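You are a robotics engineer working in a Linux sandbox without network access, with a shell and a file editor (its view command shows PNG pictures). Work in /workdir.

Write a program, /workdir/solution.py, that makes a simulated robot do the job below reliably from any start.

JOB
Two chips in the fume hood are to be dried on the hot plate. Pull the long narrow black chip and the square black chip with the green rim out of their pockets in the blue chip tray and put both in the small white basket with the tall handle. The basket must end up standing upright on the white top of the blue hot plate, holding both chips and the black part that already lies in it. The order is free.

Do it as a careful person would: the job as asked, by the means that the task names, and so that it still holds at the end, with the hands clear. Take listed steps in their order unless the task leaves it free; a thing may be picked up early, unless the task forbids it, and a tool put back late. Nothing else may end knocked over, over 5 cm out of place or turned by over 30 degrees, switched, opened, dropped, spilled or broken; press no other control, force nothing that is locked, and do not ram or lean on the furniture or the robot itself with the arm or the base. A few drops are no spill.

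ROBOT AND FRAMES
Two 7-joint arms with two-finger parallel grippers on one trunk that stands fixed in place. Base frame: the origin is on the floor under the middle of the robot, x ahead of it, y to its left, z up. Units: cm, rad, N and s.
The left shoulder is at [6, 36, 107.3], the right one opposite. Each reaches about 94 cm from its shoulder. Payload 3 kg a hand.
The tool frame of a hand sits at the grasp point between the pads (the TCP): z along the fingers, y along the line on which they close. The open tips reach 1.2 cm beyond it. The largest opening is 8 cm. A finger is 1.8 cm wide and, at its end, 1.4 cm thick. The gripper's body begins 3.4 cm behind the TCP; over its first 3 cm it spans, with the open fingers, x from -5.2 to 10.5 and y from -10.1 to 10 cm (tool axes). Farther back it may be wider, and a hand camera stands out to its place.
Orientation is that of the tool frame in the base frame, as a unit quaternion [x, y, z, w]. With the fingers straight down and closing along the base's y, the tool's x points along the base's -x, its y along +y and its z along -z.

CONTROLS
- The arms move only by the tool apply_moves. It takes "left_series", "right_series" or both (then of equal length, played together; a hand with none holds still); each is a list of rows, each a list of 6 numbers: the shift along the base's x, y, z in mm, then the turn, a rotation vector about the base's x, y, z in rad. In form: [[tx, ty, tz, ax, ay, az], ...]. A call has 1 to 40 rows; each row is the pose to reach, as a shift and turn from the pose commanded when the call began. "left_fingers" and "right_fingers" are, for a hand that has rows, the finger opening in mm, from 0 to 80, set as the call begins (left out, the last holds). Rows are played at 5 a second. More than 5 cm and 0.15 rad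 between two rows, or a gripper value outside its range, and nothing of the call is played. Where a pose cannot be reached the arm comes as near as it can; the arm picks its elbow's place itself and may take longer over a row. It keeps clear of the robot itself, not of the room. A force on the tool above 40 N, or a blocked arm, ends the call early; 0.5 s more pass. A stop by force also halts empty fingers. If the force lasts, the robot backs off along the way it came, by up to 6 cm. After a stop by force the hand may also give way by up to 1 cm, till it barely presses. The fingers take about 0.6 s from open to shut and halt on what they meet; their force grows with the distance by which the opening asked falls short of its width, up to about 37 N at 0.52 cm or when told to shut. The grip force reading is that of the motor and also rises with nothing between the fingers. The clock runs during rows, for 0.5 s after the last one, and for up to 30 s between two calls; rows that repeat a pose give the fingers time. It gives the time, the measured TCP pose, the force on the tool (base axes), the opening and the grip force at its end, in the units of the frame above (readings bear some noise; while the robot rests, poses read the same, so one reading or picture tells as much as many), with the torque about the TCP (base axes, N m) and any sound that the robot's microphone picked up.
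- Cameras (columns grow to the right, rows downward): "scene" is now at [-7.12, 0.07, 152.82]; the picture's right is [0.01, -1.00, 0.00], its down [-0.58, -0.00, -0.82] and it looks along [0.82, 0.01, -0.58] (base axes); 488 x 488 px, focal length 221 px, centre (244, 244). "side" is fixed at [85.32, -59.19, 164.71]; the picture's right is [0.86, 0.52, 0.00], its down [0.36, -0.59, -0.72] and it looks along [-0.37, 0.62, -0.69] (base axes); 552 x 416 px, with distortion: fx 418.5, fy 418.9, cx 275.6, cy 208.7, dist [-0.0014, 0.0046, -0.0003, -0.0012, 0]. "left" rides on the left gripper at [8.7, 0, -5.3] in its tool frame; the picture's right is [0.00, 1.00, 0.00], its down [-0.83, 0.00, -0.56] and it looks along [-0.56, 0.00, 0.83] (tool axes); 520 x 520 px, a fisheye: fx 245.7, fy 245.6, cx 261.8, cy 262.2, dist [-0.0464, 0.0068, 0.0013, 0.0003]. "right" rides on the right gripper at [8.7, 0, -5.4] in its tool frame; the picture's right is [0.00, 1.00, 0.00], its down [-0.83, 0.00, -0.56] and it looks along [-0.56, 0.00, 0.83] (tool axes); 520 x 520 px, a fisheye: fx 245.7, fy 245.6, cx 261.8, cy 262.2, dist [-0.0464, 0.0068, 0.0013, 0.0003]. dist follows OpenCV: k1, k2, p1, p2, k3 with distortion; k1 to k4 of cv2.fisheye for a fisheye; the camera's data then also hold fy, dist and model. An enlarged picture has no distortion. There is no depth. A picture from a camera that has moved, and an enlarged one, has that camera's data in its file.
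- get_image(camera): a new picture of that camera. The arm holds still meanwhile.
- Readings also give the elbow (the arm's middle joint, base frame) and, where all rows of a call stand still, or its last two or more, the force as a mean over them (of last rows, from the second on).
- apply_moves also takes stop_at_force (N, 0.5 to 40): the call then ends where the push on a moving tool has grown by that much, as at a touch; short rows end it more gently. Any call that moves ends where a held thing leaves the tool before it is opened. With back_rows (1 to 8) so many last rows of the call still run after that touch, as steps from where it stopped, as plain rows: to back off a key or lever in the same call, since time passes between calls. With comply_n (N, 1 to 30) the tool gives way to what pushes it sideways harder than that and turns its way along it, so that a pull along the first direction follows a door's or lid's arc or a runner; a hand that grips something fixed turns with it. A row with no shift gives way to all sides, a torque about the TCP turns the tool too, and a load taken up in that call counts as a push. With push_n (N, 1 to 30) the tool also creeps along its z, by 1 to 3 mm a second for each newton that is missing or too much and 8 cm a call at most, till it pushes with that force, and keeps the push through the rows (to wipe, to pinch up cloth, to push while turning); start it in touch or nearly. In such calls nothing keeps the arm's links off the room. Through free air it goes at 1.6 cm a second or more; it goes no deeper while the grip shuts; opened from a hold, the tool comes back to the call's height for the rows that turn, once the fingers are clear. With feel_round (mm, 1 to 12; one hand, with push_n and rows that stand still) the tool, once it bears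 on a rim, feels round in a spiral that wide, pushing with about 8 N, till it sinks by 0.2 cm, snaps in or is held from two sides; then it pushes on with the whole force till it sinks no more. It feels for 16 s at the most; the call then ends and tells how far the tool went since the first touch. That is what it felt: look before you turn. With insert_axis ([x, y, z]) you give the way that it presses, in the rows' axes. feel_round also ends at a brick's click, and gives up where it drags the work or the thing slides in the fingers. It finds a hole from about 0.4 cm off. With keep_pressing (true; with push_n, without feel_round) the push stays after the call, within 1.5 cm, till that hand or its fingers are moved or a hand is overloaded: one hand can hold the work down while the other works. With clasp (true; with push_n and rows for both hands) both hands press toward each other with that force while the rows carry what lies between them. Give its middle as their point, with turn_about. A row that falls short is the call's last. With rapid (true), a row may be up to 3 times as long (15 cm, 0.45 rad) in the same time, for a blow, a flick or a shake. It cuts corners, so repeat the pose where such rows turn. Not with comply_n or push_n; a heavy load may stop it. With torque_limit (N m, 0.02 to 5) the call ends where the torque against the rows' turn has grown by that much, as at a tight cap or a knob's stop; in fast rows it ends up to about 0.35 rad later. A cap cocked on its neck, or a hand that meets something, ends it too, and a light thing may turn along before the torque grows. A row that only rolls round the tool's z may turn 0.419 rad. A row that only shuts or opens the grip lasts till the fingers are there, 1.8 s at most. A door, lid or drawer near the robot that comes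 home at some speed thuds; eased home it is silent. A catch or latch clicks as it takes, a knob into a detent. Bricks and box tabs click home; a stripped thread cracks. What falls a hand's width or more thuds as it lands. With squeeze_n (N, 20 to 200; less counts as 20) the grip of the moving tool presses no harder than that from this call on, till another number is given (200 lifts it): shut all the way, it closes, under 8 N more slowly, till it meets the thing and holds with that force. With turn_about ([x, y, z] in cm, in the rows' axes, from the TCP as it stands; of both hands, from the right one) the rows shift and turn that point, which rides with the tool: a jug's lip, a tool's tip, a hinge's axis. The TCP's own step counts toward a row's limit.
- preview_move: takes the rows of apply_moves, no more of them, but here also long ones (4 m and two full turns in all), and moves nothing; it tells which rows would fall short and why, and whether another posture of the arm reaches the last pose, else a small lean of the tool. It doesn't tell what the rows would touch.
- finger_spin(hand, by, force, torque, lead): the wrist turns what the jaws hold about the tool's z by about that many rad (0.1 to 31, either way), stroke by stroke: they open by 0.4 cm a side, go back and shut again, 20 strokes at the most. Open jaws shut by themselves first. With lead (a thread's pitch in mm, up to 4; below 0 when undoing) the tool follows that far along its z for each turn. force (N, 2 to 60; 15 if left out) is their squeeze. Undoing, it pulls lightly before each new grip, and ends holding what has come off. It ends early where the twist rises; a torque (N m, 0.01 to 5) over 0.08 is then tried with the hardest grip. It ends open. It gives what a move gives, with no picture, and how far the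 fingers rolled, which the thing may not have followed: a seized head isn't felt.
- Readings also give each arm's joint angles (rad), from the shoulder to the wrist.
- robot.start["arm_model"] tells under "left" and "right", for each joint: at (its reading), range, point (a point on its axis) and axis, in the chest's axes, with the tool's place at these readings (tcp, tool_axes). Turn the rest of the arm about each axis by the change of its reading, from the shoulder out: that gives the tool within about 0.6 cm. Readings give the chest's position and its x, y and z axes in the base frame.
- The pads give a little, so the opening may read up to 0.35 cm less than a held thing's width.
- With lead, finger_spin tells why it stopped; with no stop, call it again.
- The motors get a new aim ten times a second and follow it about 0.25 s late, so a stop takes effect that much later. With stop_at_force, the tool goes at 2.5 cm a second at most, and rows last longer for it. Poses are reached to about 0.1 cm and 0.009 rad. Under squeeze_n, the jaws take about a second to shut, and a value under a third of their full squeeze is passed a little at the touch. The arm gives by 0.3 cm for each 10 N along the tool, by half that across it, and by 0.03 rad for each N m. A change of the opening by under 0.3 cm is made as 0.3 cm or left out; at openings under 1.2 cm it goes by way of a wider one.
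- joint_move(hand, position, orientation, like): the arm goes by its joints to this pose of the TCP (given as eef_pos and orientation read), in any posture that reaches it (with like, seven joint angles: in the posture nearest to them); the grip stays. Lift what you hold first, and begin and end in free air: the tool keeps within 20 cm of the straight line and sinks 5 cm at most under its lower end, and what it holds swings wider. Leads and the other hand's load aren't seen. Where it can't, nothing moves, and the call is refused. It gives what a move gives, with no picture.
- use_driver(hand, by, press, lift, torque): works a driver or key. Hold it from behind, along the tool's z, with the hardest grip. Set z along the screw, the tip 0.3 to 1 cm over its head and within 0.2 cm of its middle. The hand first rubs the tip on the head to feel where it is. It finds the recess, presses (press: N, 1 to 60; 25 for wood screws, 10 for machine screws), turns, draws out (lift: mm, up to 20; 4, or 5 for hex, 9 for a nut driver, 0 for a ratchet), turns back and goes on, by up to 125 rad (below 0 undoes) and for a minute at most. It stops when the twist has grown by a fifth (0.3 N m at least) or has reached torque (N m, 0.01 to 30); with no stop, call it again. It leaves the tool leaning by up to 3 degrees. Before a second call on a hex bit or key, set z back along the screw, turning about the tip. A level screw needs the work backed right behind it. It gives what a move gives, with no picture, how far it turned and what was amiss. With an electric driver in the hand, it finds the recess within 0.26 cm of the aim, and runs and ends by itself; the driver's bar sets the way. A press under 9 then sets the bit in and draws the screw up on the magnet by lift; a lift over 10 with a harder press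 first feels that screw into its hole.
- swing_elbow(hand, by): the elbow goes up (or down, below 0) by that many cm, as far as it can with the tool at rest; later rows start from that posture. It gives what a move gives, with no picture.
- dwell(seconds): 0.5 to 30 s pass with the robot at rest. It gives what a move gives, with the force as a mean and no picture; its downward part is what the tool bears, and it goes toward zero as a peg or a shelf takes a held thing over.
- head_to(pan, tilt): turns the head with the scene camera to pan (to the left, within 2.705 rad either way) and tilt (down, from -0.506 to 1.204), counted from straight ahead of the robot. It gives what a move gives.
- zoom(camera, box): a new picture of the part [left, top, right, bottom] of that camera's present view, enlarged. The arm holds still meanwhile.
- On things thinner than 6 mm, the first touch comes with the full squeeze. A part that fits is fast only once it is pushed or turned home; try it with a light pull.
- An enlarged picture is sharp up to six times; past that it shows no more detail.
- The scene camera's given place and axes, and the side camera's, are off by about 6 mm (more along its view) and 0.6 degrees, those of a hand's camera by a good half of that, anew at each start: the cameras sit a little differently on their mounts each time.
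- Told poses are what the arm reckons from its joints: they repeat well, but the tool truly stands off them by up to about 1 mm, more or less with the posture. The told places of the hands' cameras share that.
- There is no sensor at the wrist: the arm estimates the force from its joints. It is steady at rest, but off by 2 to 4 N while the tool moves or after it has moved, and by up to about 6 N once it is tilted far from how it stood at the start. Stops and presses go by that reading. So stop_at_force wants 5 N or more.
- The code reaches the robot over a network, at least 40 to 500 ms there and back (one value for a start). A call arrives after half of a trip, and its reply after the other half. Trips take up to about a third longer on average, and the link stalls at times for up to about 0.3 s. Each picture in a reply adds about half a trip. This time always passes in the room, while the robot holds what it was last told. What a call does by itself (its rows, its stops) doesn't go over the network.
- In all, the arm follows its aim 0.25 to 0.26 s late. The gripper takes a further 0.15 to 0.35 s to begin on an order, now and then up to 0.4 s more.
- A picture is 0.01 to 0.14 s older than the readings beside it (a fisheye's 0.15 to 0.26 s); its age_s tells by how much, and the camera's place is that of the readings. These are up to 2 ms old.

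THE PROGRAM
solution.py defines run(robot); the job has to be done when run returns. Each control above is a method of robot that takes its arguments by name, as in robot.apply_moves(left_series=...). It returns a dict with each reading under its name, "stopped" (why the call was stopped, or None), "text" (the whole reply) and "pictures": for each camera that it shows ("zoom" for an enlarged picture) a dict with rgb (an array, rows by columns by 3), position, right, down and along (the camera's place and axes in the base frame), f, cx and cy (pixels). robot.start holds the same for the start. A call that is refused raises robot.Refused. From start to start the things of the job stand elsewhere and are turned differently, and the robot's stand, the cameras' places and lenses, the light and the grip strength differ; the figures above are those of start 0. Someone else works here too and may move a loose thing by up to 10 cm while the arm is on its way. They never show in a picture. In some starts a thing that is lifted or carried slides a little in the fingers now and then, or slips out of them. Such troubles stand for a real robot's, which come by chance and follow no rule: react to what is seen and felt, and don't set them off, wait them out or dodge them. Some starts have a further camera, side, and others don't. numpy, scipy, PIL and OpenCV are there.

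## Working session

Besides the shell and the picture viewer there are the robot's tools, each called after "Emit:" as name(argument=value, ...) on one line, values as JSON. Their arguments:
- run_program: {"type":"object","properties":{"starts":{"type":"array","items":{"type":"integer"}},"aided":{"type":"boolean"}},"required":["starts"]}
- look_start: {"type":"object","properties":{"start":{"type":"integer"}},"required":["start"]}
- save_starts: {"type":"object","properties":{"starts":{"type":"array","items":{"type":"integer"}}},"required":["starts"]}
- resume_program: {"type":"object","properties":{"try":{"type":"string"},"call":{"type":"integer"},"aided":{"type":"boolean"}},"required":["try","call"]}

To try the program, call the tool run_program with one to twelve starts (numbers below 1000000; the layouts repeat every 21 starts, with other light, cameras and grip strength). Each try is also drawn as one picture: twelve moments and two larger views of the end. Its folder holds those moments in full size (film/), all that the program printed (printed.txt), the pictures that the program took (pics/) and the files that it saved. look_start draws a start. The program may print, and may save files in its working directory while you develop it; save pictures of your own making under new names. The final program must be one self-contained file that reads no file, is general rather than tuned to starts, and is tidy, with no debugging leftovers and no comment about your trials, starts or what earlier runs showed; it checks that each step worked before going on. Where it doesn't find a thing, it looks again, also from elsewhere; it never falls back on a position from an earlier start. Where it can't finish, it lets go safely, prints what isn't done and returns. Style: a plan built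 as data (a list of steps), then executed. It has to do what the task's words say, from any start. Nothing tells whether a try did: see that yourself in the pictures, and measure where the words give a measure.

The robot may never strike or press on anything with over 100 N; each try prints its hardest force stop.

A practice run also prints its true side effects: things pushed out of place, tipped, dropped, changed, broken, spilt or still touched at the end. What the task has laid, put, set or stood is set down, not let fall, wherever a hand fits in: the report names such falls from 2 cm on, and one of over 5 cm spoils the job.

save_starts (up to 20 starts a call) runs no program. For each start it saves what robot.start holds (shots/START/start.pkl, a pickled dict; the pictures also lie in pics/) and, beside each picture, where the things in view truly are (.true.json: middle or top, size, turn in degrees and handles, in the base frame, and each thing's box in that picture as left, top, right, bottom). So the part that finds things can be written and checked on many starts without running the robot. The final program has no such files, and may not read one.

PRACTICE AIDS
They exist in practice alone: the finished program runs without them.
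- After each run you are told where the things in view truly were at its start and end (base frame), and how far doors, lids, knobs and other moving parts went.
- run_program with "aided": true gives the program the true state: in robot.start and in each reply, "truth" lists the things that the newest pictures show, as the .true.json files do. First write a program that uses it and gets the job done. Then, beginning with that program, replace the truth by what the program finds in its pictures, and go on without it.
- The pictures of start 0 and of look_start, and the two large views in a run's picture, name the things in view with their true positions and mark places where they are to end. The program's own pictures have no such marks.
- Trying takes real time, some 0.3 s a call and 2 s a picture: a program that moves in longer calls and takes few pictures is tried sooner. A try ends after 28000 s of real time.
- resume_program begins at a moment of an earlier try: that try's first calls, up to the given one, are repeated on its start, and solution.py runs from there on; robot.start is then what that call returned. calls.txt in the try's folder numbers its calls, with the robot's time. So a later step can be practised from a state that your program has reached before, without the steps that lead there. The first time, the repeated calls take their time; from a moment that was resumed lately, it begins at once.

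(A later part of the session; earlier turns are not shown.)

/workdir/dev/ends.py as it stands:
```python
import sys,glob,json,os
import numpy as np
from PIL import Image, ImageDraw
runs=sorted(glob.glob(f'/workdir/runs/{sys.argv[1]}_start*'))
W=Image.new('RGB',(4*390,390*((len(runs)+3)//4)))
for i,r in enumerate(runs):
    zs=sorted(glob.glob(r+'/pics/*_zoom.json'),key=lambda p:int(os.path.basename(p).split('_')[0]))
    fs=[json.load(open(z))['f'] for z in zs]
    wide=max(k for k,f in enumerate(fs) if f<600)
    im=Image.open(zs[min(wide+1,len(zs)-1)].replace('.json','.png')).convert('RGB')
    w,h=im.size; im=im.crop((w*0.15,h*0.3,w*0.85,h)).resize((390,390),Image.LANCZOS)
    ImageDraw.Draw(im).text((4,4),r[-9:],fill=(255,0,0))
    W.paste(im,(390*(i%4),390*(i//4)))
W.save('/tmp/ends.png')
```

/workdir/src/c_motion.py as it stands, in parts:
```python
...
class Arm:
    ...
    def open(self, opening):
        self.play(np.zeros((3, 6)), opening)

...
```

```bash
cd /workdir; python3 dev/ends.py 039; head -5 runs/039_start6021/calls.txt | cut -c1-250; for r in 038_start6000 039_start6021 039_start6023; do echo == $r; ls runs/$r/pics/*.png | xargs -n1 basename | tr '\n' ' '; echo; done
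```

```text
1 1.4 s head_to
2 1.9 s get_image
3 4.3 s apply_moves
4 7.2 s apply_moves
5 7.5 s get_image
== 038_start6000
000_left.png 000_right.png 000_scene.png 000_side.png 002_scene.png 005_left.png 009_right.png 010_zoom.png 011_zoom.png 012_zoom.png 014_zoom.png 022_left.png 023_left.png 032_left.png 033_zoom.png 034_zoom.png 035_zoom.png 036_zoom.png 037_zoom.png 039_zoom.png 040_zoom.png 041_zoom.png 049_right.png 051_right.png 054_right.png 084_zoom.png 085_zoom.png 086_zoom.png 087_zoom.png 095_left.png 097_left.png 111_zoom.png 112_zoom.png 114_zoom.png 115_zoom.png 123_left.png 134_zoom.png 138_left.png 140_left.png 155_zoom.png 156_zoom.png 157_zoom.png 165_left.png 188_zoom.png 192_left.png 194_left.png 210_zoom.png 211_zoom.png 219_right.png 221_right.png 226_zoom.png 245_zoom.png 246_zoom.png 
== 039_start6021
000_left.png 000_right.png 000_scene.png 000_side.png 002_scene.png 006_left.png 010_right.png 011_zoom.png 012_zoom.png 013_zoom.png 014_zoom.png 022_left.png 023_left.png 031_left.png 032_zoom.png 033_zoom.png 034_zoom.png 036_zoom.png 037_zoom.png 038_zoom.png 039_zoom.png 040_zoom.png 049_right.png 052_right.png 054_right.png 083_zoom.png 084_zoom.png 085_zoom.png 086_zoom.png 094_left.png 096_left.png 111_zoom.png 112_zoom.png 113_zoom.png 114_zoom.png 123_left.png 134_zoom.png 139_left.png 141_left.png 157_zoom.png 158_zoom.png 159_zoom.png 167_left.png 191_zoom.png 195_left.png 197_left.png 212_zoom.png 213_zoom.png 221_right.png 223_right.png 228_zoom.png 248_zoom.png 249_zoom.png 
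== 039_start6023
000_left.png 000_right.png 000_scene.png 000_side.png 002_scene.png 005_left.png 009_right.png 010_zoom.png 011_zoom.png 012_zoom.png 013_zoom.png 021_left.png 022_left.png 029_left.png 030_zoom.png 031_zoom.png 033_zoom.png 034_zoom.png 035_zoom.png 036_zoom.png 037_zoom.png 038_zoom.png 046_left.png 048_left.png 069_zoom.png 070_zoom.png 071_zoom.png 072_zoom.png 080_right.png 082_right.png 093_zoom.png 098_right.png 100_right.png 117_zoom.png 118_zoom.png 119_zoom.png 128_left.png 150_zoom.png 154_left.png 156_left.png 173_zoom.png 174_zoom.png 182_right.png 185_right.png 190_zoom.png 209_zoom.png 210_zoom.png 
```

View /tmp/ends.png

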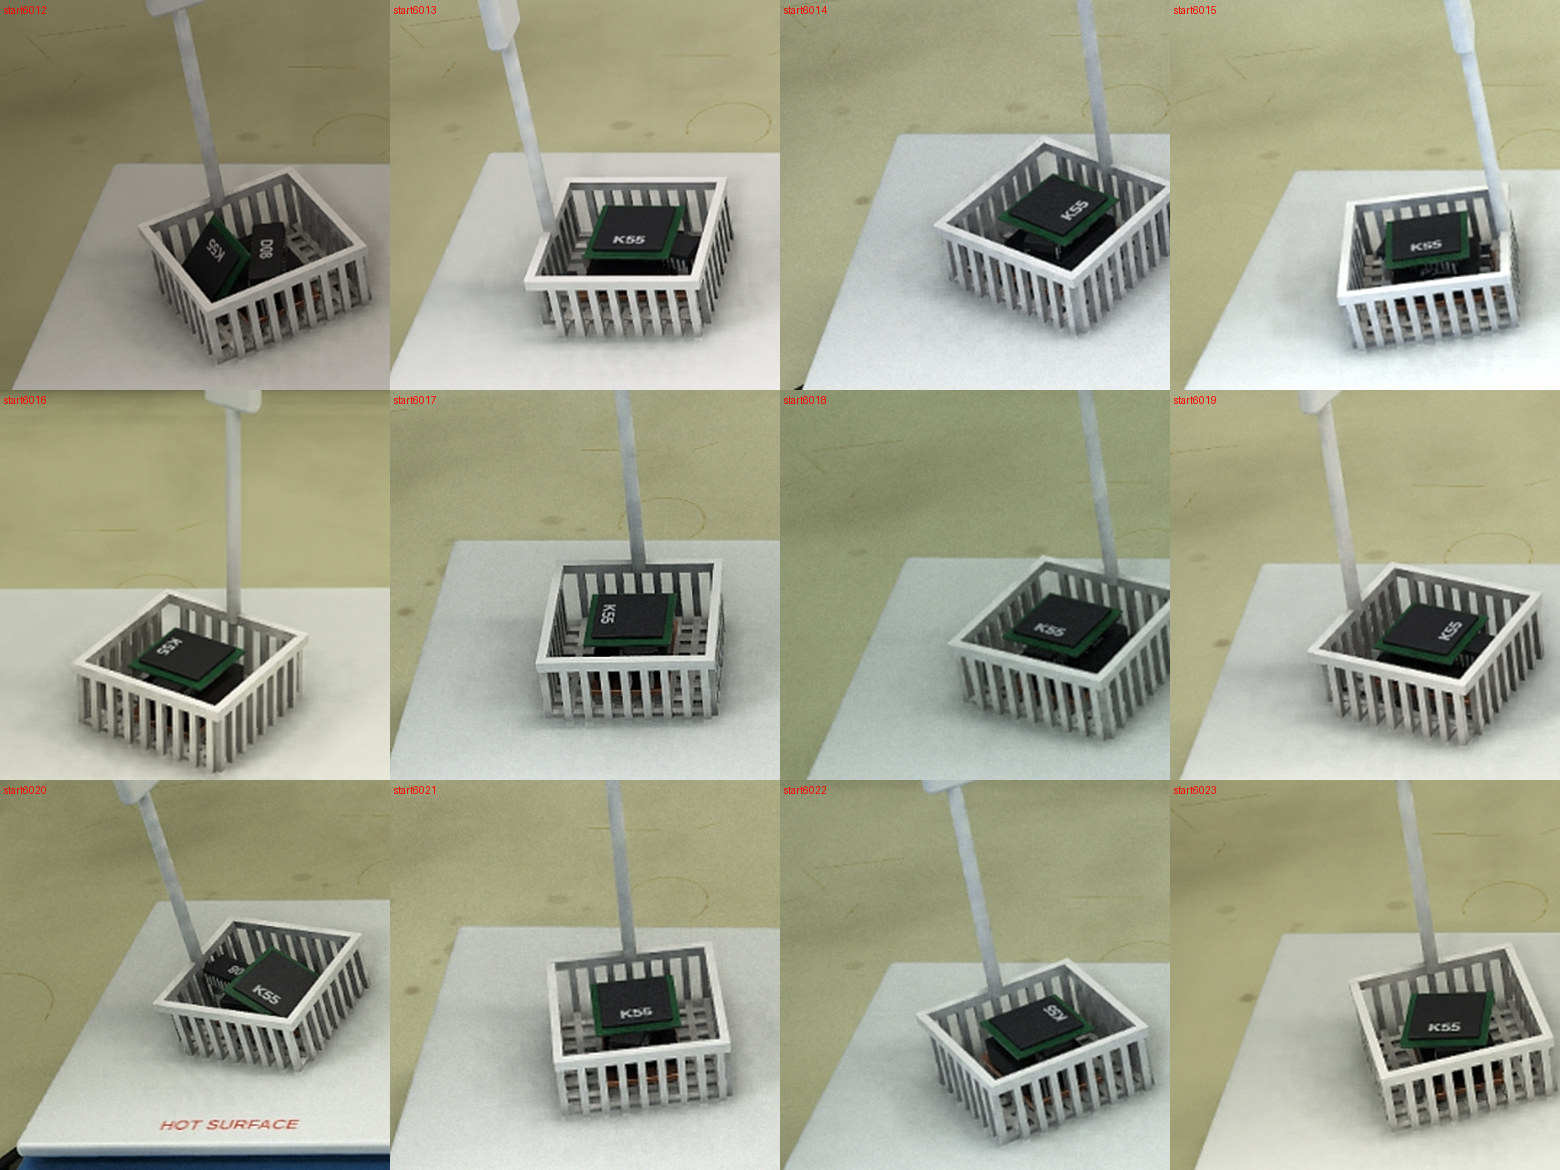

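```bash
cd /workdir; python3 - <<'E'
from PIL import Image, ImageDraw
rows=[('038_start6000',['087_zoom','097_left','114_zoom','115_zoom','123_left']),('039_start6021',['086_zoom','096_left','113_zoom','114_zoom','123_left']),('039_start6023',['038_zoom','048_left','071_zoom','072_zoom','082_right'])]
W=Image.new('RGB',(5*330,3*330))
for j,(r,ns) in enumerate(rows):
    for i,n in enumerate(ns):
        im=Image.open(f'runs/{r}/pics/{n}.png').convert('RGB').resize((330,330),Image.LANCZOS)
        ImageDraw.Draw(im).text((4,4),r[-4:]+' '+n,fill=(255,0,0))
        W.paste(im,(330*i,330*j))
W.save('/tmp/m.png')
E
```

```text
(no output)
```

View /tmp/m.png

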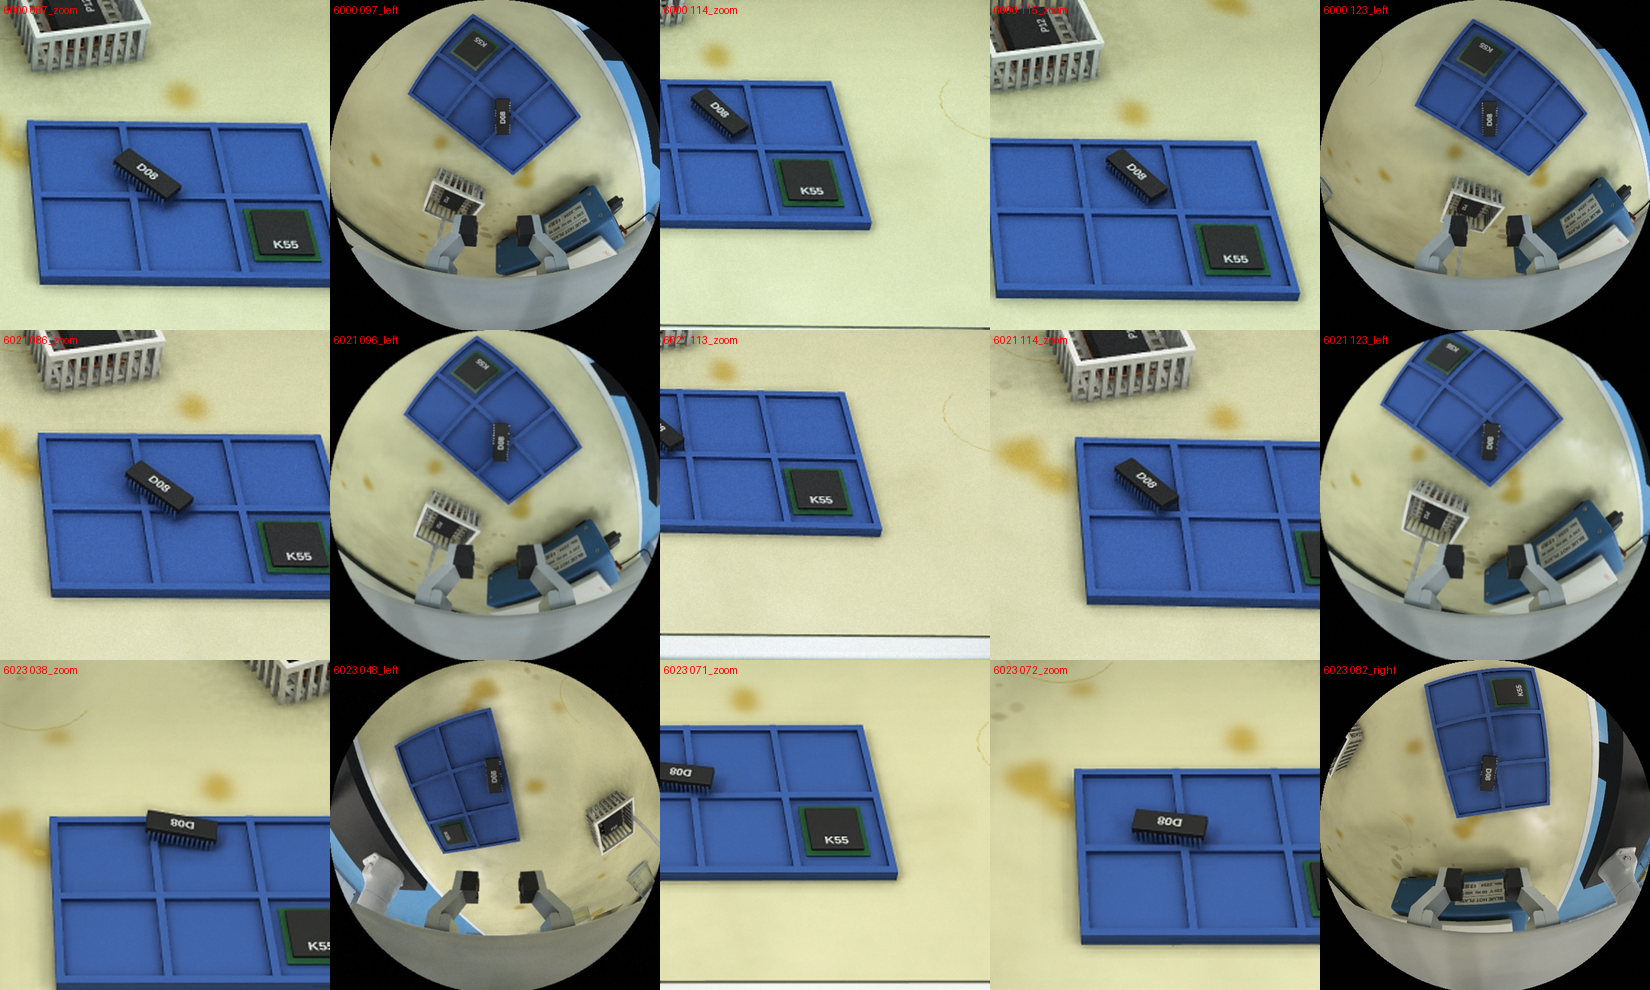

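```bash
cd /workdir; cmp solution.py /tmp/solution_038.py && cmp solution.py runs/039_start6023/solution.py && echo same; grep -n -i -E "truth|pickle|harness|dev\.log|imwrite|\.save\(|debug" solution.py; grep -c Setback runs/03[89]_*/printed.txt | grep -v ":0"
```

```text
same
runs/038_start6000/printed.txt:1
runs/038_start6004/printed.txt:1
runs/038_start6011/printed.txt:2
runs/039_start6016/printed.txt:1
runs/039_start6021/printed.txt:1
runs/039_start6023/printed.txt:1
```

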